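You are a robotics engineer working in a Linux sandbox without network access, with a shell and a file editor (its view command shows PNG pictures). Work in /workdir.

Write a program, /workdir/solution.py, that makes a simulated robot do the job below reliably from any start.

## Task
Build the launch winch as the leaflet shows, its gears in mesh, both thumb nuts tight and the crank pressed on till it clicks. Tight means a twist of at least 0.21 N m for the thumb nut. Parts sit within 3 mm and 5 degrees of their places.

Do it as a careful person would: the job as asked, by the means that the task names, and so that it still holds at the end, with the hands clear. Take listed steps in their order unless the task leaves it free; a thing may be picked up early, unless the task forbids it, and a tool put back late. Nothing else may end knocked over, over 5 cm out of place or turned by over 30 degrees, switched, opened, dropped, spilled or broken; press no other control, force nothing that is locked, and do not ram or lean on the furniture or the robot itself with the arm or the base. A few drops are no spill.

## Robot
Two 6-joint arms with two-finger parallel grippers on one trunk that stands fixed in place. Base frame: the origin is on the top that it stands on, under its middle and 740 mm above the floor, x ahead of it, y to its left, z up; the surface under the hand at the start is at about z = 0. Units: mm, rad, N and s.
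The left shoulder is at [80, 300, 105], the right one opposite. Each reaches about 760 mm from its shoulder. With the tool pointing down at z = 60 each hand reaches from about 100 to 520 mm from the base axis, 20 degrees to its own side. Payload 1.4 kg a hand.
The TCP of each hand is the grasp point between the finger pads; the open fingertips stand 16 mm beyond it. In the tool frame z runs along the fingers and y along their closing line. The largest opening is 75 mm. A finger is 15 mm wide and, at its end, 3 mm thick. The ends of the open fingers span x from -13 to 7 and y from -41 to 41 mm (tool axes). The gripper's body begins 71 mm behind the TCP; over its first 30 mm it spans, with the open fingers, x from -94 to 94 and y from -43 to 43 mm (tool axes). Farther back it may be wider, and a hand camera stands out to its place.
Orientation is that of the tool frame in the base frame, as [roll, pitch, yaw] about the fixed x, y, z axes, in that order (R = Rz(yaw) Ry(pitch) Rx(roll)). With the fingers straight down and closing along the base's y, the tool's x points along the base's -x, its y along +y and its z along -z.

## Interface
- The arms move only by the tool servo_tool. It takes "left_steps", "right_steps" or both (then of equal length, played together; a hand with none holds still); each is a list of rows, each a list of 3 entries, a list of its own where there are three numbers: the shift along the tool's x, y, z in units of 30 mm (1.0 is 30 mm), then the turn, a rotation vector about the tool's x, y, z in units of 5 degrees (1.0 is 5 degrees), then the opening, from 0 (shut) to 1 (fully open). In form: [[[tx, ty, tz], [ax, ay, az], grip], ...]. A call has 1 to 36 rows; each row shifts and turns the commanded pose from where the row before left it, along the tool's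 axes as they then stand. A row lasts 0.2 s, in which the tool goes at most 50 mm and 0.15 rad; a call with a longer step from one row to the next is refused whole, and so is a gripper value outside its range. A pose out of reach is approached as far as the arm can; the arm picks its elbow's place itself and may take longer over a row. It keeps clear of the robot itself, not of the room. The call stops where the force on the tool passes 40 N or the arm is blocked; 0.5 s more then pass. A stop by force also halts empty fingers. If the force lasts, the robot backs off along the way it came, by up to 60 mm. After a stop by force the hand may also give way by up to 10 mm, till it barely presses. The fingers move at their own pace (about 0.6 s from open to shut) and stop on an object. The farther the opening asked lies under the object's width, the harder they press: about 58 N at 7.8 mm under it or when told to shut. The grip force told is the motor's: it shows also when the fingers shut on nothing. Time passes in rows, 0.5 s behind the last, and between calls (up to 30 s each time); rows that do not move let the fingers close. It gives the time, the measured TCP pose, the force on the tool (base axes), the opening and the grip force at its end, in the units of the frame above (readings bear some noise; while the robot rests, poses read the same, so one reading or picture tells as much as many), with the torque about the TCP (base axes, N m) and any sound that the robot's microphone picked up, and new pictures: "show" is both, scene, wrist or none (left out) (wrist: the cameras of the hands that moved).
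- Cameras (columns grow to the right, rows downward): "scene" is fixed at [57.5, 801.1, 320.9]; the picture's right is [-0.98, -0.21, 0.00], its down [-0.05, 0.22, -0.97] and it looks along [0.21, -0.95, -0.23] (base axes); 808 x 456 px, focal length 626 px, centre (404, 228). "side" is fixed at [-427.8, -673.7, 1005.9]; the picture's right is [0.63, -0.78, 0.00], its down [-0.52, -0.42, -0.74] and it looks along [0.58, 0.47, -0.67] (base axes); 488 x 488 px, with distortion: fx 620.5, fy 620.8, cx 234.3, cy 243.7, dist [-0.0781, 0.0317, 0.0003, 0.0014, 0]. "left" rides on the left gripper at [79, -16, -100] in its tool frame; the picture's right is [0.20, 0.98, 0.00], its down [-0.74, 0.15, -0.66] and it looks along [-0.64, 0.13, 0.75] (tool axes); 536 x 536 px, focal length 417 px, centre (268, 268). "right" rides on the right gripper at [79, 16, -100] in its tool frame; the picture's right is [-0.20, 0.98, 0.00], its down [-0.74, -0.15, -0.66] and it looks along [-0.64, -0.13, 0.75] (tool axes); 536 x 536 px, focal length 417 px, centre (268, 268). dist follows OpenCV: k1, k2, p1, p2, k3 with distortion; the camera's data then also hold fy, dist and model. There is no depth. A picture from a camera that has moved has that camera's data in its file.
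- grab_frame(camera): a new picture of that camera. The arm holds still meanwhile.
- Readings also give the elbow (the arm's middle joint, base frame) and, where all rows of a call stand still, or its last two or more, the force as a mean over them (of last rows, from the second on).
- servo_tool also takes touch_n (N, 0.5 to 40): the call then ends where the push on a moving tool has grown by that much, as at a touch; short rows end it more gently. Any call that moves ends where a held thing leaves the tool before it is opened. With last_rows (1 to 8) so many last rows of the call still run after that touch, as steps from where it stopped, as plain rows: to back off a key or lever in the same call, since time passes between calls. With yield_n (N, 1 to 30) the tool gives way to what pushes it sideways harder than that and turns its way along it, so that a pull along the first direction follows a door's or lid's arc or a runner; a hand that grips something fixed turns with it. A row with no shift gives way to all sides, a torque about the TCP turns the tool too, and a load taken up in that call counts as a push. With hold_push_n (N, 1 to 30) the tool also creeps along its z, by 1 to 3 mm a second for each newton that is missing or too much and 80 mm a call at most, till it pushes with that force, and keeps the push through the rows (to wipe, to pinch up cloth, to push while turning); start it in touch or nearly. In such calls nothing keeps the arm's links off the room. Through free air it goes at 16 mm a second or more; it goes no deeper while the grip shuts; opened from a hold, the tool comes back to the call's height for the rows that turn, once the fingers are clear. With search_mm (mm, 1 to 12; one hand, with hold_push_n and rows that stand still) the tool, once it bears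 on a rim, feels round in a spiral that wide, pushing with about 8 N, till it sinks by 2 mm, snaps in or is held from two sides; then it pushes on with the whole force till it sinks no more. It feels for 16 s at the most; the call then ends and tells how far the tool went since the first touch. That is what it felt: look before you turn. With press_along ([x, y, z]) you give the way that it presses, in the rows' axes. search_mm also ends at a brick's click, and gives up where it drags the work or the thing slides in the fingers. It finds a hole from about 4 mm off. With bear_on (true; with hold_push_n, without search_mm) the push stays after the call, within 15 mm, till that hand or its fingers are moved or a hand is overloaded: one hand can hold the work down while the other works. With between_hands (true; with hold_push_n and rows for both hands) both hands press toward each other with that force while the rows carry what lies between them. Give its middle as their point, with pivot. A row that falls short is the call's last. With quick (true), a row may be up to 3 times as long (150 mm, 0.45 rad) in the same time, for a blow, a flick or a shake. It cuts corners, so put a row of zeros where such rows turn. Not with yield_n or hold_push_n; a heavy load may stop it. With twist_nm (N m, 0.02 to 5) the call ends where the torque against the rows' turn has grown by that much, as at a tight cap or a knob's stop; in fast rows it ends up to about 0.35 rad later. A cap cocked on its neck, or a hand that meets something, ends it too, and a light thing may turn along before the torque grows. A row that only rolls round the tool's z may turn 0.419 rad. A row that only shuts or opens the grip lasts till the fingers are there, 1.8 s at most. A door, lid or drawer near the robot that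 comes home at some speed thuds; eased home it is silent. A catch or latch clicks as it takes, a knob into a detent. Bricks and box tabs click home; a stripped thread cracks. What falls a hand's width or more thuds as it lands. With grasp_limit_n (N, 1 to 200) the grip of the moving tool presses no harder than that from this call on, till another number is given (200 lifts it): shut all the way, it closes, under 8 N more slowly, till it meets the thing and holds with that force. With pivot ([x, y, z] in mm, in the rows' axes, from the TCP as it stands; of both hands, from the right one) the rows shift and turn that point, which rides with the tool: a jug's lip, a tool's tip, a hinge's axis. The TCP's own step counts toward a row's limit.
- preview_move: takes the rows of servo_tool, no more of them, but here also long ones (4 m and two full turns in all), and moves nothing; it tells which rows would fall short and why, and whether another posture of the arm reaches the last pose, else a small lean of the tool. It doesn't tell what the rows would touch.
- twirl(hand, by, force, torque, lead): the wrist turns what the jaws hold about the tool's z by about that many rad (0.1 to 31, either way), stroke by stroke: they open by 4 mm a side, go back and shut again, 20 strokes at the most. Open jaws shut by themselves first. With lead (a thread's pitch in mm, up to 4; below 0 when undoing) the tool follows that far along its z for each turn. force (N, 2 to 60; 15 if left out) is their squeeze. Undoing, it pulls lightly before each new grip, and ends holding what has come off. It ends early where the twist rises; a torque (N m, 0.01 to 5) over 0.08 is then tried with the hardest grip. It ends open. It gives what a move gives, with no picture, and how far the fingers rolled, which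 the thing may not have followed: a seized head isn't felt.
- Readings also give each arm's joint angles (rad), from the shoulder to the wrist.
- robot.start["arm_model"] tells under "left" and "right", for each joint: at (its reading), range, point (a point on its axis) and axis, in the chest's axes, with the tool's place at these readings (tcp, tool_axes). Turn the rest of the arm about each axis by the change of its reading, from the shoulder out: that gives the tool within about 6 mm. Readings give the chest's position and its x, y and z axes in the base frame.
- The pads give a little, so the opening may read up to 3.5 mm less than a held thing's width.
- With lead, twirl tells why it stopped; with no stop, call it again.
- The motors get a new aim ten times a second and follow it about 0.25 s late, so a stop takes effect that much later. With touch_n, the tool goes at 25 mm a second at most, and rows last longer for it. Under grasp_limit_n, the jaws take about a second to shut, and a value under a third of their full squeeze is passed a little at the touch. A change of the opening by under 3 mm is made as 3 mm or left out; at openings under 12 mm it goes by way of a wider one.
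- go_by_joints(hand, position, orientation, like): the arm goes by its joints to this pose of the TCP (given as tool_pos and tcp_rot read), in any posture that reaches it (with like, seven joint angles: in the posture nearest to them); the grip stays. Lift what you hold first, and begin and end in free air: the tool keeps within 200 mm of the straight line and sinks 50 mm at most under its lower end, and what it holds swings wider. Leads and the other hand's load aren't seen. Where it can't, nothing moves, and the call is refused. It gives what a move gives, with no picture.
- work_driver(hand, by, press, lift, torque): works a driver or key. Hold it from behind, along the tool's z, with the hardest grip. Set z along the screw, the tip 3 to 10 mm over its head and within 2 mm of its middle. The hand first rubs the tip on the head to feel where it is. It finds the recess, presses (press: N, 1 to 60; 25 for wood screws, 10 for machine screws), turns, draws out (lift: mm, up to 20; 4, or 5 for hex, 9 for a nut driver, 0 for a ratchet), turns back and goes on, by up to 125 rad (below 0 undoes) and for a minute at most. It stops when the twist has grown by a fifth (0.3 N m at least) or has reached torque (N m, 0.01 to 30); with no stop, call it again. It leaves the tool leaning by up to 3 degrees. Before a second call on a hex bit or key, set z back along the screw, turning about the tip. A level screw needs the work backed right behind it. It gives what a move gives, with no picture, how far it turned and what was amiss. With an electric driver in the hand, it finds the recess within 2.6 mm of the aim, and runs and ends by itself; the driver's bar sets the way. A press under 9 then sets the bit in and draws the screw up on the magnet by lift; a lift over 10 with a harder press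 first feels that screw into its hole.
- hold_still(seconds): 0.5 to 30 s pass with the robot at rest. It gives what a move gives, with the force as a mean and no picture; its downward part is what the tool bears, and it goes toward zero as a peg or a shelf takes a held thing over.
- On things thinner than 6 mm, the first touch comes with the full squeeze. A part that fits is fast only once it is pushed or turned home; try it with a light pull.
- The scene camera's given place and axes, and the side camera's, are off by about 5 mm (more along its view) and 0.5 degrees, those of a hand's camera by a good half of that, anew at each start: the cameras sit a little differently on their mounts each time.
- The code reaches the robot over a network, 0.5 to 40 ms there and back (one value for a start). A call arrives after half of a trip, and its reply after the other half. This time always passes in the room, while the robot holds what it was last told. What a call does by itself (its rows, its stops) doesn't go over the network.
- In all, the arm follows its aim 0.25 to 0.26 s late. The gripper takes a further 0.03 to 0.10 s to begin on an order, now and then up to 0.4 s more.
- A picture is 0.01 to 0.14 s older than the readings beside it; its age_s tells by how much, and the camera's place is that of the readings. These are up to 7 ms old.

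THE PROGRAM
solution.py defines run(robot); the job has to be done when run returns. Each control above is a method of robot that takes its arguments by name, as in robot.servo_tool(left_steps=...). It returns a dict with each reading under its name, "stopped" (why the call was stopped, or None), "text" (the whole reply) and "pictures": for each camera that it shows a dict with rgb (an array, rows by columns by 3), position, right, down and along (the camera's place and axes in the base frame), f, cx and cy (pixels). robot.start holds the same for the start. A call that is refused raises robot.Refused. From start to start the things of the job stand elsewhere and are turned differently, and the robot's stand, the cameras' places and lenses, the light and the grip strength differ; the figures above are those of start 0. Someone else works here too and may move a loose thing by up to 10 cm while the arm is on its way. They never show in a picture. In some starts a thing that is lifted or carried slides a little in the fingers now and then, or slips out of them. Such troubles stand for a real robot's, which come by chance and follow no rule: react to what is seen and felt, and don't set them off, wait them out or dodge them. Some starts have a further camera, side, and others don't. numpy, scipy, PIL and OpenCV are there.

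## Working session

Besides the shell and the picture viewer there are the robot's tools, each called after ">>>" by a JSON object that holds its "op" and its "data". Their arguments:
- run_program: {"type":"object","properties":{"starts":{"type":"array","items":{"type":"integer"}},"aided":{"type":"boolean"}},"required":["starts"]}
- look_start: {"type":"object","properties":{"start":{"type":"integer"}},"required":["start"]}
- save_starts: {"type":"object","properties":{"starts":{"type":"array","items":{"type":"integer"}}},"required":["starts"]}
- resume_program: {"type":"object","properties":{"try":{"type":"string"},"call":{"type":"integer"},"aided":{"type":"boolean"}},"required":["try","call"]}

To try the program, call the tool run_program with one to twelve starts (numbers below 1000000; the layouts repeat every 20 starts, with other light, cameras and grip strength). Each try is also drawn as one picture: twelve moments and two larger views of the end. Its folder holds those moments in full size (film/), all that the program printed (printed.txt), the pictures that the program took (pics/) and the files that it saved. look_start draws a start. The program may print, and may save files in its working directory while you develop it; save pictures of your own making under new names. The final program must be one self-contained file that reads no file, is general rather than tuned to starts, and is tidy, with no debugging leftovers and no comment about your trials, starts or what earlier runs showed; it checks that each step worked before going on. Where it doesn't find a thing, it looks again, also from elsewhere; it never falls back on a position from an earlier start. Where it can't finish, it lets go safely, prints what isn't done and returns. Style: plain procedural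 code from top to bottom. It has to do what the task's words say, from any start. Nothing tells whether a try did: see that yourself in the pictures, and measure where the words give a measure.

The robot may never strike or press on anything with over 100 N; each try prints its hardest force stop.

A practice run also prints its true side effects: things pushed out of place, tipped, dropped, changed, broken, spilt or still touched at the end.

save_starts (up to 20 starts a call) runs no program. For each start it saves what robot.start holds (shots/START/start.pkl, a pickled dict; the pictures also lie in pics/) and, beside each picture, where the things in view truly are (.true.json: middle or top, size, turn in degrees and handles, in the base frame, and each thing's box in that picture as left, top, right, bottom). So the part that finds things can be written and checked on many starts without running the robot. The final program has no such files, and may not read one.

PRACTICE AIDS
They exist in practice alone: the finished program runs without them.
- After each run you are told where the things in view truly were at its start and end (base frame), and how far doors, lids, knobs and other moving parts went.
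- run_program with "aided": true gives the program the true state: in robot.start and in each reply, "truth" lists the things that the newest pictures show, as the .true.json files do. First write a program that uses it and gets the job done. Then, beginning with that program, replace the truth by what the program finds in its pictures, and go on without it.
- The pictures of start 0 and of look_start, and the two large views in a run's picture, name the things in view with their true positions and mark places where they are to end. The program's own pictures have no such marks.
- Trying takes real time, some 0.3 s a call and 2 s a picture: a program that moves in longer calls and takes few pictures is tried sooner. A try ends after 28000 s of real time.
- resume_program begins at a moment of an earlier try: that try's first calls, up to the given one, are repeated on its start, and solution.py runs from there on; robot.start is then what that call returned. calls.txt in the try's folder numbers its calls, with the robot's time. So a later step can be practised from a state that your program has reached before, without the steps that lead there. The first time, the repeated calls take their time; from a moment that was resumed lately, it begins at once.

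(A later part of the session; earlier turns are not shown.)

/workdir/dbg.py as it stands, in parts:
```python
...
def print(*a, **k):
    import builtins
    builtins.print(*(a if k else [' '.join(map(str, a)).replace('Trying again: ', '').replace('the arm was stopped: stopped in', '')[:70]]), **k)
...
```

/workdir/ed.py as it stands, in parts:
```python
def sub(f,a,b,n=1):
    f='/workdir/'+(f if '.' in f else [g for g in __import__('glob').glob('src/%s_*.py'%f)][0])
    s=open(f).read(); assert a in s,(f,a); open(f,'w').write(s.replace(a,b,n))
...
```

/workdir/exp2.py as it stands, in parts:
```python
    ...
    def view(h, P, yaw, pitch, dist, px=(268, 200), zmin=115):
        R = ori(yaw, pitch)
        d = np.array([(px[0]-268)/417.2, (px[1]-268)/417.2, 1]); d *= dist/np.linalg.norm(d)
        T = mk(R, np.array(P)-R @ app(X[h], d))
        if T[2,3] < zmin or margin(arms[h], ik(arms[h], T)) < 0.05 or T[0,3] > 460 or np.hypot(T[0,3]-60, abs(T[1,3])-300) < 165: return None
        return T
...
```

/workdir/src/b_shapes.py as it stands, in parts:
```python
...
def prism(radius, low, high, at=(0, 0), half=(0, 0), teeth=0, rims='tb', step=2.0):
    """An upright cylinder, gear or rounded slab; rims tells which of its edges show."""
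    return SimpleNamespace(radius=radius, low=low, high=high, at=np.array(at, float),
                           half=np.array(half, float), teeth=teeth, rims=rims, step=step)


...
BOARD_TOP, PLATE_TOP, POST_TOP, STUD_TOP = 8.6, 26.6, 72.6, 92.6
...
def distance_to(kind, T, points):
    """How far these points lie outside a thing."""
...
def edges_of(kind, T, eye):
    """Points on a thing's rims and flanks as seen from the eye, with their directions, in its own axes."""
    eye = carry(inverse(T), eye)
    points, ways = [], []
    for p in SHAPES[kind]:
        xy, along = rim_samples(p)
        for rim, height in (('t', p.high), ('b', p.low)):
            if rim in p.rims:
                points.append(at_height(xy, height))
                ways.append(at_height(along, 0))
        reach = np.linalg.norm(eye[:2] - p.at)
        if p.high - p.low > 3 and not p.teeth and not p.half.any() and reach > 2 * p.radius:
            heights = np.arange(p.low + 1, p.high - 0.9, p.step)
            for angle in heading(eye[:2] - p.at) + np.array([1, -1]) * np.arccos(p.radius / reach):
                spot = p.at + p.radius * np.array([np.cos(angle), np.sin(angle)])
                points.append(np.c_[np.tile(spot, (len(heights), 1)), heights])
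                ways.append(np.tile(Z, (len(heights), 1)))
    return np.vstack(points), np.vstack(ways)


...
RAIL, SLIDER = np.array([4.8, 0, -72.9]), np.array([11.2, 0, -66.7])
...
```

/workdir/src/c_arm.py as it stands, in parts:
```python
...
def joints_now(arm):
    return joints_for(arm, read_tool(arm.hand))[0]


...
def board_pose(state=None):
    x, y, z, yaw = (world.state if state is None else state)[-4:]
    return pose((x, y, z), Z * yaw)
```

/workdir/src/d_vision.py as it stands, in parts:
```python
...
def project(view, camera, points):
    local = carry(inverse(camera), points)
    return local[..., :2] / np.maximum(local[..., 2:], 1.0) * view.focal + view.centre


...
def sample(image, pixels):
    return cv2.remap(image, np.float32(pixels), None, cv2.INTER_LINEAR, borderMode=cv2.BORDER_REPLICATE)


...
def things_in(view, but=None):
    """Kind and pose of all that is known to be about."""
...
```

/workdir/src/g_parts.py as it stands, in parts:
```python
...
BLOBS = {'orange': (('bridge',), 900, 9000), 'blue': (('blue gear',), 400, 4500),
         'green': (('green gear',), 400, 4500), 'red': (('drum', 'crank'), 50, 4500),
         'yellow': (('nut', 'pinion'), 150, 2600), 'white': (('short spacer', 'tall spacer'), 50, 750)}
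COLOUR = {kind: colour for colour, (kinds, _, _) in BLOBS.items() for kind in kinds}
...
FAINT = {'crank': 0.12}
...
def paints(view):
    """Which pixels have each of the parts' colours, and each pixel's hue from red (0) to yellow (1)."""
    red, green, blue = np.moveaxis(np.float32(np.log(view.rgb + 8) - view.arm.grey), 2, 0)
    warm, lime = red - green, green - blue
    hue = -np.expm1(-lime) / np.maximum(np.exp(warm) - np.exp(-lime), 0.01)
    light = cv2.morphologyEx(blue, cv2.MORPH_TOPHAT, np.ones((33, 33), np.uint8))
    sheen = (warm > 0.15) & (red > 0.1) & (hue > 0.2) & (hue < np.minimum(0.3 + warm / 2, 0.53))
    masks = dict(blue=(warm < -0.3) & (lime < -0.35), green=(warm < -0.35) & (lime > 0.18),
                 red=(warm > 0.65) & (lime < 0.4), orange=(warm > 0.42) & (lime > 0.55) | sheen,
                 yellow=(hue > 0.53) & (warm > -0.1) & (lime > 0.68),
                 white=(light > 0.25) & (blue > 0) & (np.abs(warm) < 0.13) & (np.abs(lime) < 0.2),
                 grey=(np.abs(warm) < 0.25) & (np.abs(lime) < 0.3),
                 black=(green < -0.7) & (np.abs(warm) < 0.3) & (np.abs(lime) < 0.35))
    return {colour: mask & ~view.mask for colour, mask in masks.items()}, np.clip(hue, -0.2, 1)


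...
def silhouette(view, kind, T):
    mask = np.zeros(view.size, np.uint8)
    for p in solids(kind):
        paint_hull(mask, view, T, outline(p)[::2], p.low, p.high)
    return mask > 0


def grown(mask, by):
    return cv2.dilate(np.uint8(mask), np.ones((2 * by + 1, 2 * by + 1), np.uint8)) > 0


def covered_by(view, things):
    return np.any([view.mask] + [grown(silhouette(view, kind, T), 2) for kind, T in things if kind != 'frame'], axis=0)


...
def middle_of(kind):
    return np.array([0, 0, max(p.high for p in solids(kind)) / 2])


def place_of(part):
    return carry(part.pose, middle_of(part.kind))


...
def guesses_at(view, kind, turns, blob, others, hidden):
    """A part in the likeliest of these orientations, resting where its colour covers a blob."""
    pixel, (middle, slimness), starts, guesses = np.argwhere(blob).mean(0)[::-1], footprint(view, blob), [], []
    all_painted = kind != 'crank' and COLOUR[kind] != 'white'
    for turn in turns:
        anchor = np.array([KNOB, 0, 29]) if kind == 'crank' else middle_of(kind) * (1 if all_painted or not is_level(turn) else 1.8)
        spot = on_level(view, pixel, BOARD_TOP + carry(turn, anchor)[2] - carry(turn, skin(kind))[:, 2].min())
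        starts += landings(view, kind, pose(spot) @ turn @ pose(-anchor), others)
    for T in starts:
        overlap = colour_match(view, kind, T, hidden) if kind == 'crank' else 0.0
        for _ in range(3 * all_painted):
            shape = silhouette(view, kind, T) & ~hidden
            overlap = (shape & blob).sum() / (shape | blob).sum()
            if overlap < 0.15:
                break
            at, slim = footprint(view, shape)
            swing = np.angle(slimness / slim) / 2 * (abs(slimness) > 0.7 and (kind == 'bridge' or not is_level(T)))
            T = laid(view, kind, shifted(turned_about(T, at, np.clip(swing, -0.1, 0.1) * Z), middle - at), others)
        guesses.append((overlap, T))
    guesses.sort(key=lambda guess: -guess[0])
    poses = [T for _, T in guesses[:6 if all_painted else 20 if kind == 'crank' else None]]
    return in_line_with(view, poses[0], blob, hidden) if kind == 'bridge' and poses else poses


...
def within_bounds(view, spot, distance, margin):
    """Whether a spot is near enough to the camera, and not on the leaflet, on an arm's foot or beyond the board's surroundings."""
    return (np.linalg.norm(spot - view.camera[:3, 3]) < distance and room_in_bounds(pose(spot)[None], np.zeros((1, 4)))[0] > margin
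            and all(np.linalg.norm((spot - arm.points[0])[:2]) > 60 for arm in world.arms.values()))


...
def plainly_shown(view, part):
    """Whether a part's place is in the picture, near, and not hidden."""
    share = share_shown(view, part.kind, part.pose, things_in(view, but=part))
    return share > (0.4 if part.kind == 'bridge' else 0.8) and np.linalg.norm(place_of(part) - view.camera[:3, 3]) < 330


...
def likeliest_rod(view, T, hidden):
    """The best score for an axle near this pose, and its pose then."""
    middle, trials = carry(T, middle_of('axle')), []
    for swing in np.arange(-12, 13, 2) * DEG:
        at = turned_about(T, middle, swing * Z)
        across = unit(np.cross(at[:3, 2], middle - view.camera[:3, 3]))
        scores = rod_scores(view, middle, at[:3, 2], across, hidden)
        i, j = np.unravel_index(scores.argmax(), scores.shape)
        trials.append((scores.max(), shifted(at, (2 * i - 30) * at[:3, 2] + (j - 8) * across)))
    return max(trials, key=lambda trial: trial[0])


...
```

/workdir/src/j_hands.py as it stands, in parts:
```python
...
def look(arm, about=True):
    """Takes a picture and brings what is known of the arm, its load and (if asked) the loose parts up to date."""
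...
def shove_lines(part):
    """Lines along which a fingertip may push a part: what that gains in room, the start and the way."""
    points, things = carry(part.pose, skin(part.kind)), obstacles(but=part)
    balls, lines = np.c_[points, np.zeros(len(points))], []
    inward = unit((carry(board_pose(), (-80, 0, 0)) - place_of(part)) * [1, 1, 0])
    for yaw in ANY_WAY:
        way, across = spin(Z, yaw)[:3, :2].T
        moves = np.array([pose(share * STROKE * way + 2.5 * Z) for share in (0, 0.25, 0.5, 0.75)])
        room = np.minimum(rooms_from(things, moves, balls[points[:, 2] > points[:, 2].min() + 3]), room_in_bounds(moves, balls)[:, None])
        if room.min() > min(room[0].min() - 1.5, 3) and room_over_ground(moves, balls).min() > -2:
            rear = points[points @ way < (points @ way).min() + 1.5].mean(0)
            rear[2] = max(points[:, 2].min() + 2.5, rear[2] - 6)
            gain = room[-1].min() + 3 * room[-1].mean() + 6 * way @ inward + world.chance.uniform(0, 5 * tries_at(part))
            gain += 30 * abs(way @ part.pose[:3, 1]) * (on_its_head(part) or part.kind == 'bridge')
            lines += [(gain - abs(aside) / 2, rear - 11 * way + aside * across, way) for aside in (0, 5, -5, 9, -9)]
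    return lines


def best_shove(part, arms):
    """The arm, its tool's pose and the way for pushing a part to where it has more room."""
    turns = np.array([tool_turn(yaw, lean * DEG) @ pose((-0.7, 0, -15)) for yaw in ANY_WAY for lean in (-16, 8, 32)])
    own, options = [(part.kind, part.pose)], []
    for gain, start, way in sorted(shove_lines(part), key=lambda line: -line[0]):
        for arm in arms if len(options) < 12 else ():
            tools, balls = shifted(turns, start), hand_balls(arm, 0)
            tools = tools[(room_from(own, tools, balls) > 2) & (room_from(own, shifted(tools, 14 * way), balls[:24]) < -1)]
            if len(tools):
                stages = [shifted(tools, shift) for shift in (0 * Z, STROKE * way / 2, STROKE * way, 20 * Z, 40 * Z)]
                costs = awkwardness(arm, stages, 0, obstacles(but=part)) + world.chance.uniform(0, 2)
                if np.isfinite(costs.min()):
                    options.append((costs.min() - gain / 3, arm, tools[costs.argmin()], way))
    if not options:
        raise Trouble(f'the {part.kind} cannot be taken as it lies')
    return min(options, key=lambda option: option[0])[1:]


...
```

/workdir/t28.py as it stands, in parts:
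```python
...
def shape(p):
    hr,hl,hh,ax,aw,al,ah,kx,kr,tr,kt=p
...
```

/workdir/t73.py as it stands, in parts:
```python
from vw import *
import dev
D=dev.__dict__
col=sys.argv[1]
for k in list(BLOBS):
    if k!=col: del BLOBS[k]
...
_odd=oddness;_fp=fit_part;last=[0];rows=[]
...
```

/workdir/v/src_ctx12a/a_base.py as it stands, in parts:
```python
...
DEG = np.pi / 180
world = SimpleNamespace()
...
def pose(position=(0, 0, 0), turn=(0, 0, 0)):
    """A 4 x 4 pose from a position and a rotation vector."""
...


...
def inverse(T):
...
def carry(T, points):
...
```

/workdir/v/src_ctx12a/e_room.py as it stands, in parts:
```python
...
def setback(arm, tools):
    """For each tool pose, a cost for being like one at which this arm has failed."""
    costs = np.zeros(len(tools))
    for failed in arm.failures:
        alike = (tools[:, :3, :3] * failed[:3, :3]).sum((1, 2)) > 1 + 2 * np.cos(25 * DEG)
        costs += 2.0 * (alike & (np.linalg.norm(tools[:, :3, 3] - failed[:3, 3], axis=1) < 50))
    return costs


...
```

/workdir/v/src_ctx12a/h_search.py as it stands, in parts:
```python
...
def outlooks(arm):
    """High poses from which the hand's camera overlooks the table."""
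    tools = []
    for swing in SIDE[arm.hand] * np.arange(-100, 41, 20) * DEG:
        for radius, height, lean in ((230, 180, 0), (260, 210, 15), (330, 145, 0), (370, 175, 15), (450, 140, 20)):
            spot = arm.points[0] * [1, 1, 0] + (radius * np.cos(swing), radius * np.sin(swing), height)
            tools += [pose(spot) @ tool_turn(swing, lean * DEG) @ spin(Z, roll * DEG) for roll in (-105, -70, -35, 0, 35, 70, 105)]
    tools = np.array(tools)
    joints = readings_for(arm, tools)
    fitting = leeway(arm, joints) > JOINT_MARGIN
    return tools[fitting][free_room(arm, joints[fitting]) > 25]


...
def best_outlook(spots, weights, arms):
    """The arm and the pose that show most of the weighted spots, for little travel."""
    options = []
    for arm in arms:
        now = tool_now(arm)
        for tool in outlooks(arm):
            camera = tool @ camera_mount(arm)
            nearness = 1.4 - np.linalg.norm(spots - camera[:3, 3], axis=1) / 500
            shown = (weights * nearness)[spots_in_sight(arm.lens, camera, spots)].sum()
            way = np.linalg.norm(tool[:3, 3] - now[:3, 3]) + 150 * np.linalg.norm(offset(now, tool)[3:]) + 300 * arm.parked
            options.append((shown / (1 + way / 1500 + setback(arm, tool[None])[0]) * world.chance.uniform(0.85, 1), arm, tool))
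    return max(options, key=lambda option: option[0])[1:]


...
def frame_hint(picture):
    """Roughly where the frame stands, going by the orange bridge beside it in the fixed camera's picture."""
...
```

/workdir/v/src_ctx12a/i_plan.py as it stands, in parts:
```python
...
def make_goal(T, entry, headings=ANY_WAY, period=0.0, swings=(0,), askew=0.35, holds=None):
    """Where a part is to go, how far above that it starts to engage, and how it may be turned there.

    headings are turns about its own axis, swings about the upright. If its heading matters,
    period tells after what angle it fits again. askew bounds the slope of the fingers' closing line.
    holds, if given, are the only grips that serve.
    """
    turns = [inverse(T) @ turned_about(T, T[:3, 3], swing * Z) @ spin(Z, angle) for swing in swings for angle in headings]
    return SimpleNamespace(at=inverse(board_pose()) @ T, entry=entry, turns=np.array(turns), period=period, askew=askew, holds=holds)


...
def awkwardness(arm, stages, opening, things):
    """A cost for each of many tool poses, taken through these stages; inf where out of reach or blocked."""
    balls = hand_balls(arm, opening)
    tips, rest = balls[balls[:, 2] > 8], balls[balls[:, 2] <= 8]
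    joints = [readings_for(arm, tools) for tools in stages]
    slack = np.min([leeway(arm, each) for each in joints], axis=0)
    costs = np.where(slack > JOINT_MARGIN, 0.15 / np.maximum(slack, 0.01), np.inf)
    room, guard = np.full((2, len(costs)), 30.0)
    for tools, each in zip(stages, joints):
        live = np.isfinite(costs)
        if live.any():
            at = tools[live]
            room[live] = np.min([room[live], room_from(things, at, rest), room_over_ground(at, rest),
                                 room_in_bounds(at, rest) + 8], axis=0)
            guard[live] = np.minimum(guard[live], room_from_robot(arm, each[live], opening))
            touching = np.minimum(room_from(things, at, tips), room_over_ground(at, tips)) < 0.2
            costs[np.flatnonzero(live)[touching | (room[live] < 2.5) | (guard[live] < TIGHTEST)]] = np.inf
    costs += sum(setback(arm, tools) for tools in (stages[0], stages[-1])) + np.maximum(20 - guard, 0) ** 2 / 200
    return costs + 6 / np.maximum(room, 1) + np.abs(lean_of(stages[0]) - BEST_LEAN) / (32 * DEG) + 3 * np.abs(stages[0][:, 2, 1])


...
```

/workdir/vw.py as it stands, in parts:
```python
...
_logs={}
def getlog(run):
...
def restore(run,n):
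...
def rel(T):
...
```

View /workdir/v/a.png

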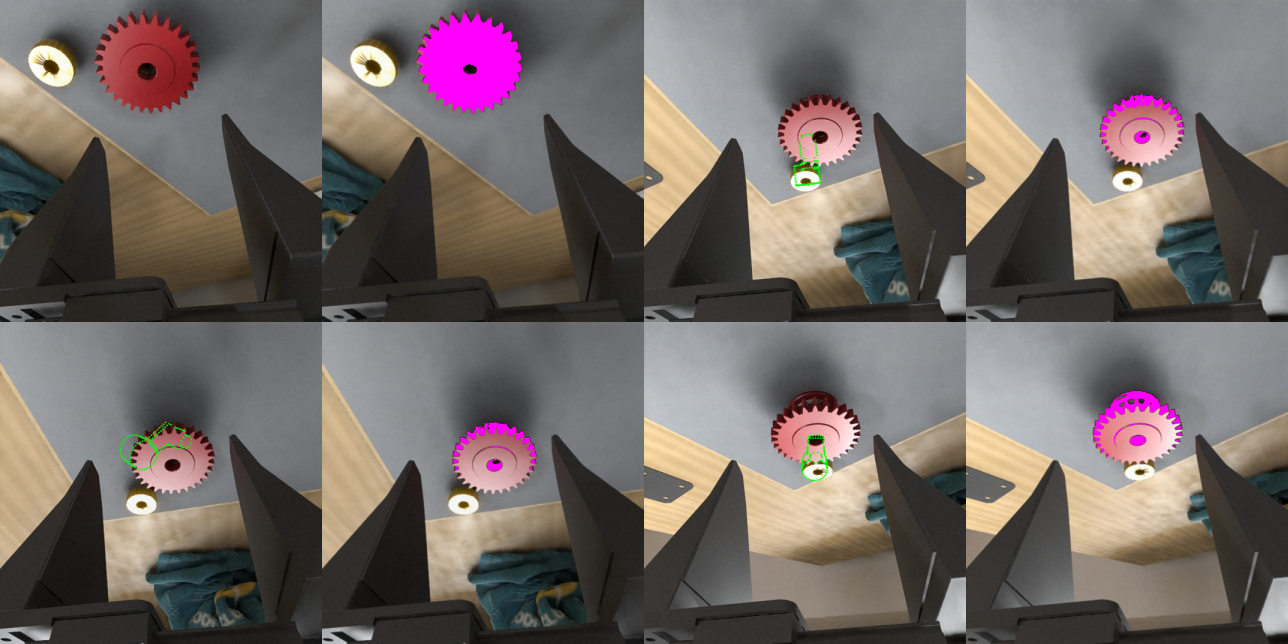

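```bash
cd /workdir; export OMP_NUM_THREADS=1; cat > t74.py <<'P'
from vw import *
import dev
D=dev.__dict__
for k in list(BLOBS):
    if k!='red': del BLOBS[k]
D['see_axles']=D['see_stray_axles']=lambda v:None
_fp=fit_part
def fp(view,kind,T,*a,**k):
    r=_fp(view,kind,T,*a,**k);print('  fit',kind,rel(T),T[2,2]>0,'->',rel(r[0]),'%.2f'%r[1]);return r
D['fit_part']=fp
_g=guesses_at
def g(*a):
    r=_g(*a);print('guesses',[(rel(T),T[2,2]>0) for T in r]);return r
D['guesses_at']=g
arm,e=restore('028_start114',600);v=look(arm,True)
print(world.astray,[(p.kind,rel(p.pose)) for p in world.parts if not p.fixed])
for n in (605,618,659):
    arm,e=restore('028_start114',n);v=look(arm,False)
    T=board_pose()@pose((-17.9,-235.5,35.2))
    P=project(v,v.camera,carry(T,[(r*np.cos(a),r*np.sin(a),0) for r in (10,22) for a in np.arange(6)]))
    c=np.log(sample(v.rgb,P[None])[0]+8)-arm.grey
    print(n,'warm',c[:,0]-c[:,1],'\n lime',c[:,1]-c[:,2],'\n red',c[:,0])
P
python3 t74.py
```

```text
  fit drum [-3.4 -240.8 41.4 | -34.5 14.8 yaw -163.4] False -> [-3.3 -239.8 40.7 | -35.0 14.9 yaw -165.2] 0.19
  fit drum [-3.6 -239.5 41.5 | -35.0 14.9 yaw -165.2] False -> [-3.3 -239.8 40.6 | -35.1 14.8 yaw -165.1] 0.20
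  fit drum [-3.6 -239.4 41.5 | -35.1 14.8 yaw -165.1] False -> [-3.3 -239.8 40.8 | -35.0 15.2 yaw -165.1] 0.19
guesses [('[-11.6 -243.0 8.1 | 0.0 0.0 yaw 1.1]', np.True_)]
  fit drum [-16.5 -239.7 8.1 | 0.0 0.0 yaw 1.1] True -> [-16.1 -240.7 8.4 | 0.0 0.0 yaw 4.2] 0.26
guesses [('[-15.7 -238.7 15.1 | 13.1 -7.2 yaw -28.9]', np.True_), ('[-15.3 -238.2 15.1 | 7.7 -12.8 yaw -58.9]', np.True_), ('[-15.5 -239.5 15.1 | 15.0 0.3 yaw 1.1]', np.True_), ('[-14.0 -240.7 15.1 | 7.2 13.1 yaw 61.1]', np.True_), ('[-15.0 -240.2 15.1 | 12.8 7.7 yaw 31.1]', np.True_), ('[-13.4 -240.9 15.1 | -0.3 15.0 yaw 91.1]', np.True_)]
  fit drum [-12.9 -240.2 15.1 | -0.3 15.0 yaw 91.1] True -> [-12.9 -239.8 15.8 | -0.5 15.5 yaw 90.9] 0.28
  fit drum [-12.8 -240.0 15.4 | -0.5 15.5 yaw 90.9] True -> [-13.1 -239.8 16.1 | -0.2 15.8 yaw 90.9] 0.30
  fit drum [-12.9 -240.0 15.5 | -0.2 15.8 yaw 90.9] True -> [-13.0 -239.7 16.2 | -0.4 15.5 yaw 90.8] 0.27
  fit drum [-18.6 -241.7 15.1 | 12.8 7.7 yaw 31.1] True -> [-18.7 -241.6 15.2 | 12.9 6.6 yaw 29.7] 0.32
  fit drum [-18.7 -241.7 15.0 | 12.9 6.6 yaw 29.7] True -> [-18.9 -241.5 14.7 | 13.9 5.6 yaw 29.8] 0.33
  fit drum [-19.2 -241.2 15.4 | 13.9 5.6 yaw 29.8] True -> [-18.5 -240.7 15.1 | 13.3 5.8 yaw 31.2] 0.33
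  fit drum [-17.6 -243.6 15.1 | 7.2 13.1 yaw 61.1] True -> [-16.8 -243.3 14.1 | 5.5 12.7 yaw 56.9] 0.37
  fit drum [-17.1 -242.9 14.9 | 5.5 12.7 yaw 56.9] True -> [-16.3 -243.3 14.1 | 3.2 13.3 yaw 57.4] 0.39
  fit drum [-16.6 -243.0 15.0 | 3.2 13.3 yaw 57.4] True -> [-16.1 -242.8 14.2 | 2.0 11.9 yaw 58.4] 0.36
guesses [('[-13.0 -241.6 13.1 | 2.1 9.9 yaw -1.8]', np.True_), ('[-16.1 -237.3 16.8 | 10.0 -14.2 yaw -25.7]', np.True_), ('[-15.4 -238.2 15.3 | 8.6 -11.4 yaw 90.9]', np.True_), ('[-17.6 -237.2 18.3 | 19.3 -6.8 yaw 78.9]', np.True_), ('[-13.7 -241.0 13.8 | 6.9 8.9 yaw 78.7]', np.True_), ('[-13.5 -241.2 11.7 | 7.2 0.3 yaw 77.2]', np.True_)]
  fit drum [-17.3 -243.8 13.1 | 2.1 9.9 yaw -1.8] True -> [-15.8 -243.2 13.1 | -0.6 9.0 yaw -3.7] 0.30
  fit drum [-15.6 -243.4 12.6 | -0.6 9.0 yaw -3.7] True -> [-15.2 -242.9 13.5 | -2.0 8.7 yaw -3.8] 0.36
  fit drum [-14.8 -243.3 12.6 | -2.0 8.7 yaw -3.8] True -> [-15.1 -243.0 13.4 | -2.2 8.7 yaw -3.9] 0.35
  fit drum [-17.4 -242.5 13.8 | 6.9 8.9 yaw 78.7] True -> [-16.5 -241.8 15.1 | 5.3 9.2 yaw 84.0] 0.33
  fit drum [-15.9 -242.5 13.5 | 5.3 9.2 yaw 84.0] True -> [-16.2 -241.9 14.8 | 4.4 9.2 yaw 84.3] 0.31
  fit drum [-15.7 -242.5 13.3 | 4.4 9.2 yaw 84.3] True -> [-16.1 -242.0 14.5 | 4.2 9.3 yaw 84.4] 0.31
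  fit drum [-21.4 -237.3 18.3 | 19.3 -6.8 yaw 78.9] True -> [-20.8 -236.2 19.7 | 16.7 -5.7 yaw 81.6] 0.34
  fit drum [-19.8 -237.4 16.9 | 16.7 -5.7 yaw 81.6] True -> [-19.8 -236.4 18.2 | 13.8 -7.3 yaw 82.2] 0.34
  fit drum [-19.0 -237.4 15.9 | 13.8 -7.3 yaw 82.2] True -> [-18.2 -236.3 17.5 | 12.4 -8.3 yaw 83.6] 0.30
{'drum'} [('bridge', '[122.3 0.6 18.1 | -0.0 -0.0 yaw 0.6]'), ('crank', '[173.9 107.4 20.5 | -63.0 -27.0 yaw -63.1]'), ('nut', '[-8.2 173.3 8.8 | 0.0 -0.0 yaw 33.0]'), ('nut', '[-54.3 -285.8 10.0 | 0.0 0.1 yaw 0.8]')]
605 warm [0.36 0.39 0.37 0.34 0.28 0.26 0.39 0.6  0.54 0.38 0.27 0.22] 
 lime [ 0.01  0.    0.    0.    0.01  0.01 -0.    0.   -0.01  0.    0.01  0.01] 
 red [0.43 0.4  0.43 0.49 0.53 0.53 0.39 0.28 0.35 0.45 0.54 0.58]
618 warm [0.32 0.37 0.35 0.27 0.24 0.25 0.4  0.55 0.45 0.3  0.2  0.23] 
 lime [0.01 0.01 0.01 0.01 0.01 0.01 0.01 0.   0.   0.01 0.01 0.01] 
 red [0.48 0.43 0.46 0.54 0.57 0.55 0.42 0.32 0.4  0.56 0.63 0.58]
659 warm [0.33 0.4  0.47 0.42 0.32 0.3  0.23 0.41 0.56 0.59 0.32 0.17] 
 lime [ 0.    0.    0.01  0.01  0.02  0.01  0.01  0.   -0.   -0.    0.02  0.01] 
 red [0.48 0.45 0.44 0.41 0.43 0.49 0.5  0.42 0.4  0.41 0.48 0.5 ]
```

```bash
cd /workdir; export OMP_NUM_THREADS=1; cp -r src v/src_ctx13a; cat ed.py; cat > t75.py <<'P'
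from vw import *
from vw import _logs
def work(run):
    out=[];last=-99
    for e in getlog(run)[1]:
        if e['snap'] and e['n']>last+12:
            arm,e=restore(run,e['n'])
            if arm.held or arm.grey is None: continue
            last=e['n'];v=look(arm,False)
            if not v.registered: continue
            c=np.log(v.rgb+8)-arm.grey
            for p in world.parts:
                if p.kind in('blue gear','green gear','drum') and p.merit>.8 and plainly_shown(v,p):
                    s=~grown(~silhouette(v,p.kind,p.pose),5)&~covered_by(v,things_in(v,but=p))
                    if s.sum()<100: continue
                    m=s&~v.paints[COLOUR[p.kind]]&(c.max(2)>0.15)
                    if m.sum()>.15*s.sum():
                        x=c[m];out.append('%s %d %s share %.2f warm %s lime %s top %.2f'%(run,e['n'],p.kind,m.sum()/s.sum(),np.percentile(x[:,0]-x[:,1],[20,50,80]),np.percentile(x[:,1]-x[:,2],[20,50,80]),np.median(x.max(1))))
    _logs.clear();return out
from multiprocessing import Pool
for l in sum(Pool(2).map(work,['028_start%d'%k for k in (114,115,116,117,118,119,126,127)],1),[]): print(l)
P
time python3 t75.py | sort -k3,3 | head -50
```

```text
def sub(f,a,b,n=1):
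    f='/workdir/'+(f if '.' in f else [g for g in __import__('glob').glob('src/%s_*.py'%f)][0])
    s=open(f).read(); assert a in s,(f,a); open(f,'w').write(s.replace(a,b,n))
def redef(f,name,new):
    "replace a top-level function"
    import re,glob
    f='/workdir/'+(f if '.' in f else glob.glob('src/%s_*.py'%f)[0]);s=open(f).read()
    m=re.search(r'^def %s\(.*?(?=\n\n\n|\n*\Z)'%name,s,re.S|re.M);assert m,(f,name)
    s=s[:m.start()]+new.strip('\n')+s[m.end():] if new else s[:m.start()]+s[m.end():].lstrip('\n')
    open(f,'w').write(s.rstrip('\n')+'\n')
028_start114 262 blue gear share 0.17 warm [-0.27 -0.25 -0.24] lime [-0.54 -0.52 -0.51] top 0.23
028_start114 32 drum share 0.46 warm [0.53 0.57 0.61] lime [0.   0.01 0.01] top 0.39
real	0m32.689s
user	0m56.802s
sys	0m0.876s
```

```bash
cd /workdir; export OMP_NUM_THREADS=1; python3 - <<'P'
from ed import *
sub('g',"""    masks = dict(blue=(warm < -0.3) & (lime < -0.35), green=(warm < -0.35) & (lime > 0.18),
                 red=(warm > 0.65) & (lime < 0.4), orange=(warm > 0.42) & (lime > 0.55) | sheen,
""","""    masks = dict(blue=(warm < -0.3) & (lime < -0.35) | (blue > 0.15) & (warm < -0.1) & (lime < -0.2),
                 green=(warm < -0.35) & (lime > 0.18) | (green > 0.15) & (warm < -0.2) & (lime > 0.08),
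                 red=(warm > 0.65) & (lime < 0.4) | (red > 0.15) & (warm > 0.2) & (np.abs(hue) < 0.1),
                 orange=(warm > 0.42) & (lime > 0.55) | sheen,
""")
sub('g',"""    poses = [T for _, T in guesses[:6 if all_painted else 20 if kind == 'crank' else None]]
""","""    tilts, most = [round(3 * T[2, 2]) for _, T in guesses], 6 if all_painted else 20 if kind == 'crank' else np.inf
    poses = [T for rank, (_, T) in enumerate(guesses) if rank < most or tilts[rank] not in tilts[:rank]]
""")
P
python3 t73.py red 028_start114:{600,605,618,659}
R="028_start114 028_start116 028_start119 027_start107"
(SRC=v/src_ctx13a python3 bench.py $R | cut -c1-150 > v/b_old.txt; python3 bench.py $R | cut -c1-150 > v/b_new.txt); diff v/b_old.txt v/b_new.txt
```

```text
028_start114:600
   blob 2671
   0.93 drum found 0.98 odd 0.05 col 0.86 shown 1.00 [-17.6 -236.3 34.7 | -0.1 -0.0 yaw -172.5] up0
028_start114:605
   blob 2472
   0.88 drum found 0.93 odd 0.06 col 0.85 shown 1.00 [-18.7 -237.2 34.5 | -0.1 -0.2 yaw -172.5] up0
   0.24 drum found 0.45 odd 0.21 col 0.63 shown 1.00 [-23.5 -247.3 14.7 | 7.1 15.6 yaw 62.5] up1
   0.24 drum found 0.43 odd 0.19 col 0.64 shown 1.00 [-23.2 -247.0 15.5 | 6.7 16.3 yaw 62.7] up1
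028_start114:618
   blob 2404
   0.85 drum found 0.91 odd 0.06 col 0.83 shown 1.00 [-18.5 -237.4 34.5 | -0.1 -0.3 yaw 174.8] up0
   0.28 drum found 0.44 odd 0.16 col 0.71 shown 1.00 [-19.6 -246.8 15.7 | 0.7 15.6 yaw 91.5] up1
   0.27 drum found 0.44 odd 0.17 col 0.77 shown 1.00 [-19.6 -246.4 16.2 | 1.6 15.4 yaw 91.2] up1
028_start114:659
   blob 2047
   0.87 drum found 0.92 odd 0.05 col 0.78 shown 1.00 [-18.9 -237.2 35.1 | -0.1 -0.4 yaw -172.6] up0
1c1
< time/pic 1.39 pics 191
---
> time/pic 1.30 pics 191
6c6
< blue gear     near {'ok': 1}  far {'MISS': 1, 'ok': 12, 'OFF': 2}
---
> blue gear     near {'ok': 1}  far {'ok': 13, 'OFF': 2}
8c8
< drum          near {'ok': 7, 'MISS': 2, 'OFF': 1}  far {'KIND': 10, 'ok': 14, 'MISS': 3, 'OFF': 4}
---
> drum          near {'ok': 9, 'OFF': 1}  far {'ok': 18, 'MISS': 3, 'OFF': 4, 'KIND': 6}
10,11c10,13
< nut           near {'ok': 12, 'MISS': 5}  far {'ok': 44, 'MISS': 3, 'TILT': 3}
< crank         near {'ok': 10, 'MISS': 1}  far {'ok': 42, 'MISS': 3, 'GHOST': 6, 'OFF': 2}
---
> nut           near {'ok': 12, 'MISS': 5}  far {'ok': 45, 'MISS': 3, 'TILT': 2}
> crank         near {'ok': 10, 'MISS': 1}  far {'GHOST': 8, 'ok': 41, 'MISS': 3, 'OFF': 3}
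> start114 #5 crank GHOST d373 reg m0.62 [  15. -144.   19.] tilt 0/0
> start114 #16 crank GHOST d298 reg m0.62 [  32. -160.   26.] tilt 0/0
13d14
< start114 #126 crank GHOST d251 reg m0.62 [   5. -144.   19.] tilt 0/0
18,21c19,20
< start114 #211 crank GHOST d298 reg m0.65 [159.  57.  19.] tilt 0/0
< start114 #331 crank GHOST d336 reg m0.59 [  14. -148.   18.] tilt 0/0
< start114 #522 crank GHOST d315 reg m0.59 [ 109. -160.   18.] tilt 0/0
< start114 #600 drum MISS d164 reg m0.00 [ 0. -0.  0.] tilt 0/180
---
> start114 #211 crank GHOST d295 reg m0.67 [155.  57.  19.] tilt 0/0
> start114 #522 crank GHOST d315 reg m0.62 [ 109. -160.   18.] tilt 0/0
23d21
< start114 #753 drum MISS d166 reg m0.00 [ 0. -0.  0.] tilt 0/122
25c23,25
< start116 #129 crank GHOST d295 reg m0.60 [152.  28.  28.] tilt 0/0
---
> start116 #7 crank GHOST d338 reg m0.82 [   5. -154.   28.] tilt 0/0
> start116 #129 crank GHOST d277 reg m0.60 [141.  20.  45.] tilt 0/0
> start119 #5 crank GHOST d400 reg m0.71 [  13. -142.   19.] tilt 0/0
28c28
< start107 #168 drum OFF d240 reg m0.81 [ 1.  1. -4.] tilt 0/0
---
> start107 #168 drum OFF d240 reg m0.82 [ 1.  1. -4.] tilt 0/0
```

```bash
cd /workdir; grep -n '.\{121,\}' src/*.py | cut -c5- | sed 's/_[a-z]*\.py//' | awk -F: '{print $1":"$2}' | tr '\n' ' '
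```

```text
d:55 d:126 d:184 d:196 d:211 d:213 d:262 e:86 f:44 g:88 g:144 g:167 g:175 g:177 g:181 g:189 g:193 g:202 g:279 g:286 g:292 g:304 g:309 g:328 g:335 g:336 g:348 g:413 g:419 g:428 g:444 g:448 g:458 g:462 g:473 g:499 g:500 g:501 g:552 g:560 g:561 g:574 g:585 g:588 g:592 h:13 h:38 h:39 h:75 h:117 h:119 h:156 i:7 i:13 i:46 i:47 i:101 i:130 i:134 i:152 i:190 i:210 i:216 i:219 i:256 j:29 j:36 j:90 j:131 j:155 j:195 j:212 k:76 k:80 k:103 k:125 k:163 l:42 l:85 m:31 m:32 
```

```bash
cd /workdir; cp -r src v/src_ctx13b; grep -n '.\{121,\}' src/*.py | cut -c5- | sed 's/_[a-z]*\.py//' | grep -v '^[h-m]' 
```

```text
d:55:    view = SimpleNamespace(arm=arm, number=world.pictures, size=rgb.shape[:2], focal=picture['f'], joints=joints_now(arm),
d:126:    before, after = (np.r_[(pixels.mean(0) + shift - view.centre) / view.focal, 1] for shift in (0, shifts[scores.argmax()]))
d:184:    keep = before_hand(view, camera, carry(T, points)) if held else in_sight(view, project(view, camera, carry(T, points)))
d:196:    lines = [(RAIL + inward * 9 * Y, RAIL + inward * 30 * Y, 10), (SLIDER - inward * 12 * Y, SLIDER - inward * 2 * Y, 6)]
d:211:    start = max(mounts, key=lambda mount: edge_score(view, *pixels_and_normals(view, mount, *edges), np.zeros((1, 2)))[0])
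d:213:    T = fit_edges(lambda _: [(view, np.eye(4), *edges)], inverse(start), doubt, (8, 6, 4, 3, 2, 2), inverse(arm.mount))[0]
d:262:        spread = np.array([project(view, inverse(nudged(expected, step)), every) for step in np.linalg.cholesky(doubt).T])
e:86:                     (-10, 15 * np.sign(camera[1]), -85, 55), *[(-44, 0, z, 44) for z in (-125, -165, -205)], (*camera, 23)])
f:44:            world.doubt = np.pad(world.doubt[:-4, :-4], (0, 4)) + np.diag(np.r_[np.zeros(2 * ARM_STATES), BOARD_DOUBT ** 2])
g:88:            cv2.circle(mask, np.int32(project(view, view.camera, point)).tolist(), int(radius * view.focal / depth), 1, -1)
g:144:    """The poses along the line of sight at which a part rests on the table or on top of something, the highest first."""
g:167:    """The ways in which a part may lie: lot 0 has the usual ones, lot 1 the rarer, lot 2 chance ones, as if it leant on something."""
g:175:        return [turn @ spin(Y, pitch * DEG) @ spin(X, roll * DEG) for turn in headings for pitch, roll in CRANK_RESTS[lot]]
g:177:    return [turn @ spin(Y, tilt * DEG) for tilt in TILTS[kind] for turn in (headings if tilt < 180 else level)] if lot else level
g:181:    """A mask's middle on the ground, and a complex number whose angle is twice its heading and whose size tells how slim it is."""
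g:189:    """The bridge's poses along its own length that cover a blob best: either way round and, once astray, either face up."""
g:193:    turns = [middle @ spin(axis, np.pi) @ inverse(middle) for axis in (0 * Z, Z, X, Y)[:2 + 2 * ('bridge' in world.astray)]]
g:202:        anchor = np.array([KNOB, 0, 29]) if kind == 'crank' else middle_of(kind) * (1 if all_painted or not is_level(turn) else 1.8)
g:279:    pixels = project(view, view.camera, [carry(T, at_height(outline(ring(radius, 0)), 13.6)) for radius in range(6, 12)])
g:286:    """What speaks against a fitted part: a wrong colour or face, little of it in sight, no support, something in its place."""
g:292:            + 0.02 * min(abs(T[2, 3] - lying[2, 3]), 6) + 0.04 * (T[2, 2] < np.cos(4 * DEG)) + 0.12 * (not steady(kind, lying, others))
g:304:        for rank, tilt in enumerate((lean, 4 * DEG, 4 * DEG)[:1 + 2 * propped] if is_level(T) else (2 * DEG, 8 * DEG, 8 * DEG)):
g:309:                fits.append((found + FAINT.get(kind, 0) - oddness(view, kind, T, others, hidden) - 0.015 * rank, kind, T))
g:328:        mistakable = lot is None and COLOUR[kinds[0]] == 'white' or not lot and best[1] == 'nut' and 'nut' in world.astray
g:335:    """Whether a spot is near enough to the camera, and not on the leaflet, on an arm's foot or beyond the board's surroundings."""
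g:336:    return (np.linalg.norm(spot - view.camera[:3, 3]) < distance and room_in_bounds(pose(spot)[None], np.zeros((1, 4)))[0] > margin
g:348:        if size > 40 and least < area < most and within_bounds(view, spot, 450, -12) and taken[labels == label].mean() < 0.6:
g:413:                         for blob, _ in blobs_of(view, 'black', 300, 1100, taken | covered_by(view, things_in(view)) | frame_marks(view))]
g:419:    marks = [prism(15, PLATE_TOP, PLATE_TOP, (0, y)) for y in HOLES[::3]] + [prism(9, PLATE_TOP, STUD_TOP, (0, y)) for y in POSTS]
g:428:    return T, found + FAINT.get(kind, 0) - 0.25 * np.clip(0.5 - colour_match(view, kind, T, covered_by(view, others)), 0, 0.5)
g:444:        there = [part for part in loose_parts('axle') if np.linalg.norm(place_of(part) - carry(T, middle_of('axle'))) < 8]
g:448:        shown, every = visible_edges(view, view.camera, 'axle', T, others)[0], edges_of('axle', T, view.camera[:3, 3])[0]
g:458:    return is_level(part.pose) and min(np.linalg.norm(carry(inverse(board_pose()), place_of(part))[:2] - RACK, axis=1)) < 8
g:462:    """Where bars of an axle's size, streaked lengthwise, show on the ground: middles and headings, the clearest first."""
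g:473:        inner, outer = (cv2.blur(streaks, size) / np.maximum(cv2.blur(free, size), 0.6) for size in ((64, 11), (96, 27)))
g:499:    """For shifts along and across an axle, how much its length is streaked alike, and what is beside and past it not."""
g:500:    pixels = project(view, view.camera, middle + np.arange(-80, 81, 2)[:, None, None] * axis + np.arange(-21, 22)[:, None] * across)
g:501:    shown = np.float32(cv2.erode(np.uint8(in_sight(view, pixels) & (sample(np.float32(hidden), pixels) < 0.5)), np.ones((1, 3))))
g:552:    spots[..., 2] = ground_at(spots) + (PLATE_TOP - BOARD_TOP) * (side_distance(PLATE, carry(inverse(board_pose()), spots)) < -2)
g:560:    sides = [np.mean([np.clip(step(height, side * across), -1, 1) for height in range(8, 69, 10)], axis=0) for side in (1, -1)]
g:561:    top = np.mean([np.clip(step(69, np.cos(a) * outward + np.sin(a) * across), -1, 1) for a in np.arange(-2, 3) * 0.5], axis=0)
g:574:        if merit > 0.72 and within_bounds(view, T[:3, 3], 330, 18) and distance_to('frame', board_pose(), carry(T, [30 * Z]))[0] > 4:
g:585:        if score + bonus > 0.33 and within_bounds(view, carry(T, middle_of('axle')), 400, 18) and hidden[shape].mean() < 0.55:
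g:588:            merit, _, fitted = max((fit_lying(view, 'axle', [rest], others, hidden, 6) for rest in ways), key=lambda fit: fit[0])
g:592:        if part.view != view.number and plainly_shown(view, part) and np.linalg.norm(place_of(part) - view.camera[:3, 3]) < part.distance + 30:
```

```bash
cd /workdir; cat > wrap.py <<'P'
import glob,ast,re
def path(f): return glob.glob('src/%s_*.py'%f)[0]
src={f:open(path(f)).read().split('\n') for f in 'abcdefghijklm'}
def col(text):
    "column after the innermost open bracket at the end of text"
    st=[];q=None
    for i,ch in enumerate(text):
        if q: q=None if ch==q else q
        elif ch=="'": q=ch
        elif ch in '([{': st.append(i-text.rfind('\n',0,i))
        elif ch in ')]}' and st: st.pop()
    return st[-1]
def br(f,n,*marks,paren=None):
    l=src[f][n-1]
    if paren:
        i=l.index(paren); l=l[:i]+'('+l[i:]+')'
    ind=len(l)-len(l.lstrip())
    for m in marks:
        i=l.rindex(m); head=l[:i].rstrip()
        try: c=col(head)
        except IndexError: c=ind
        l=head+'\n'+' '*c+l[i:]
    src[f][n-1]=l
def put(f,n,text):
    l=src[f][n-1];ind=' '*(len(l)-len(l.lstrip()))
    src[f][n-1]='\n'.join(ind+t if t else '' for t in text.split('\n'))
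br('d',55,'joints=joints_now')
src['d'][54]="    view = SimpleNamespace(arm=arm, number=world.pictures, size=rgb.shape[:2], focal=picture['f'],"
src['d'][55]="                           joints=joints_now(arm), centre=np.array([picture['cx'], picture['cy']]) - 0.5,"
br('d',126,'for shift in')
br('d',184,'else in_sight',paren='before_hand')
br('d',196,'(SLIDER - inward * 12')
br('d',211,'key=lambda')
br('d',213,'inverse(arm.mount))')
br('d',262,'for step in')
br('e',86,'*[(-44')
br('f',44,'+ np.diag',paren='np.pad')
br('g',88,'int(radius')
put('g',144,'"""The poses along the line of sight at which a part rests on the table or on something, the highest first."""')
put('g',167,'"""The ways a part may lie: lot 0 has the usual ones, lot 1 the rarer, lot 2 chance ones, as if propped up."""')
br('g',175,'for turn in headings')
br('g',177,'if lot else',paren='[turn @')
put('g',181,'"""A mask\'s middle on the ground, and a complex number: its angle twice the heading, its size the slimness."""')
put('g',189,'"""The bridge\'s poses along its length that cover a blob best: either way round; once astray, either face up."""')
br('g',193,'for axis in')
br('g',202,'else middle_of',paren='np.array')
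br('g',279,'for radius in')
put('g',286,'"""What speaks against a fitted part: wrong colour or face, little in sight, no support, something in its place."""')
br('g',292,'+ 0.12 *')
br('g',304,'else (2 * DEG')
br('g',309,'kind, T))')
br('g',328,'or not lot',paren='lot is None')
put('g',335,'"""Whether a spot is near the camera, and not on the leaflet, on an arm\'s foot or far off the board."""')
br('g',336,'and room_in_bounds')
put('g',348,"if (size > 40 and least < area < most and within_bounds(view, spot, 450, -12)\n        and taken[labels == label].mean() < 0.6):")
br('g',413,'taken | covered_by')
br('g',419,'+ [prism(9',paren='[prism(15')
br('g',428,'- 0.25 *',paren='found + FAINT')
br('g',444,'if np.linalg')
br('g',448,'edges_of(',paren='visible_edges')
br('g',458,'and min(',paren='is_level')
put('g',462,'"""Where streaked bars of an axle\'s size show on the ground: middles and headings, the clearest first."""')
br('g',473,'for size in')
put('g',499,'"""For shifts along and across an axle: how much its length is streaked alike, and what lies round it is not."""')
br('g',500,'middle + np.arange')
br('g',501,'np.ones((1, 3))')
br('g',552,'+ (PLATE_TOP',paren='ground_at')
br('g',560,'for side in')
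br('g',561,'for a in')
put('g',574,"if (merit > 0.72 and within_bounds(view, T[:3, 3], 330, 18)\n        and distance_to('frame', board_pose(), carry(T, [30 * Z]))[0] > 4):")
put('g',585,"if (score + bonus > 0.33 and within_bounds(view, carry(T, middle_of('axle')), 400, 18)\n        and hidden[shape].mean() < 0.55):")
br('g',588,'key=lambda')
put('g',592,"if (part.view != view.number and plainly_shown(view, part)\n        and np.linalg.norm(place_of(part) - view.camera[:3, 3]) < part.distance + 30):")
br('h',13,'for roll in')
br('h',38,'+ 300 * arm.parked',paren='np.linalg.norm(tool')
br('h',39,'arm, tool))')
put('h',75,"hint = frame_hint(world.robot.start['pictures']['scene'])\nweights += 30 * np.exp(-(np.linalg.norm(spots - hint, axis=1) / 40) ** 2)")
br('h',117,'for kind, T in')
br('h',119,'+ world.chance',paren='np.linalg.norm(eye')
br('h',156,'key=lambda')
put('i',7,'"""A place to hold a part by: its width, its axes, how far beyond the TCP it lies, whether it serves for fitting."""')
br('i',13,'for side in')
br('i',46,'for swing in')
br('i',47,'askew=askew')
br('i',101,'+ 3 * np.abs',paren='costs + 6')
br('i',130,'for lean in') if 0 else None
for n in (130,134,152,190,210,216,219,256): print('i',n,src['i'][n-1])
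for f,ns in (('j',(29,36,90,131,155,195,212)),('k',(76,80,103,125,163)),('l',(42,85)),('m',(31,32))):
    for n in ns: print(f,n,src[f][n-1])
for f in src: open(path(f),'w').write('\n'.join(src[f]))
P
python3 wrap.py
```

```text
i 130                for lean in LEANS for rank, hold in enumerate(goal.holds or GRIPS[part.kind]) if hold.fits or not goal.entry]
i 134         tools = plain @ hold.frame @ np.array([tool_turn(yaw, lean * DEG) for yaw in hold.headings]) @ pose(-hold.beyond * Z)
i 152                         best = SimpleNamespace(cost=cost, arm=arm, tool=picks[i], pose=part.pose, hold=hold, goal=goal, gap=gap)
i 190     return make_goal(board_pose() @ resting('bridge', turn, (BRIDGE_REST[0], side * 96, BOARD_TOP)), 0, (0,), holds=BY_ENDS)
i 210     return part.pose[2, 2] < -0.7 and part.kind not in EITHER_WAY_UP and (part.kind == 'crank' or part.pose[2, 2] < -0.9)
i 216         return [make_goal(resting(part.kind, spin(Y, (TILTS[part.kind][-2] + less) * DEG), spot), 0, swings=ANY_WAY[::2])
i 219     return [make_goal(resting('crank', spin(unit(turn[:3, 0] * [1, 1, 0]), roll * DEG) @ turn, spot), 0, (0,), swings=ANY_WAY[::2], askew=0.7)
i 256         plans = (plan_carry(part, stop, gap) for stops in zip(*[tipping_stops(part, spot) for spot in spots[:4]]) for stop in stops)
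j 29     shifts = np.array([way * (down + aside * np.cross(Y, down)) for way in np.arange(-6, 26, 0.8) for aside in np.arange(-3, 4) * 0.06])
j 36         step = np.linalg.norm(sample(view.tones, pixels + 1.5 * normals) - sample(view.tones, pixels - 1.5 * normals), axis=2)
j 90     """The part as a close picture shows it. If it seems sunk, or the frame is out of sight, its height corrects the arm's."""
j 131     arm.held = SimpleNamespace(kind=kind, pose=in_hand, taken=in_hand, hold=hold, found=0.0, fingers=finger_depths(arm, hold.width))
j 155         plan = part.kind == kind and (plan_carry(part, plan.goal, plan.gap, [arm]) or plan_carry(part, plan.goal, NARROW_GAP, [arm]))
j 195         room = np.minimum(rooms_from(things, moves, balls[points[:, 2] > points[:, 2].min() + 3]), room_in_bounds(moves, balls)[:, None])
j 212             tools = tools[(room_from(own, tools, balls) > 2) & (room_from(own, shifted(tools, 14 * way), balls[:24]) < -1)]
k 76     """Gets the held part into its hole or onto its shaft; if it stays on the rim, again, feeling round and aiming aside.
k 80     for attempt, aside in enumerate([(0, 0), (0, 0), (1.2, 0), (-0.6, 1.1), (-0.6, -1.1), (0, 0), (0.6, 1.1), (0.6, -1.1), (-1.2, 0)]):
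k 103     turns = [turned_about(tool, part[:3, 3], part[:3, 2] * angle * share) for share in (0.5, 1, 0.5, 0, -0.5, -1, -0.5, 0)]
k 125     """Swings the bridge, held at one end and standing on the other, down onto its rests; it turns between the fingers."""
k 163         goals = [make_goal(resting(held.kind, pose(turn=turn_of(between(upright, hanging, share))), spot), 0, (0,), swings=ANY_WAY)
l 42     """Turns the gripped nut on, a little at a time, till the twist beyond the free one is enough; tells whether it is."""
l 85     tools = np.array([pose(top) @ tool_turn(yaw, lean * DEG) @ pose((-0.7, 0, -15)) for yaw in ANY_WAY for lean in (0, 8)])
m 31         phase = wrapped(heading((inverse(board_pose()) @ driver.pose)[:3, 0]) + FIRST_TOOTH[12] + np.pi / 2, 2 * np.pi / 12)
m 32         return make_goal(seat @ spin(Z, np.pi / 2 - phase * 12 / 28 - FIRST_TOOTH[28] - np.pi / 28), entry, period=2 * np.pi / 28)
```

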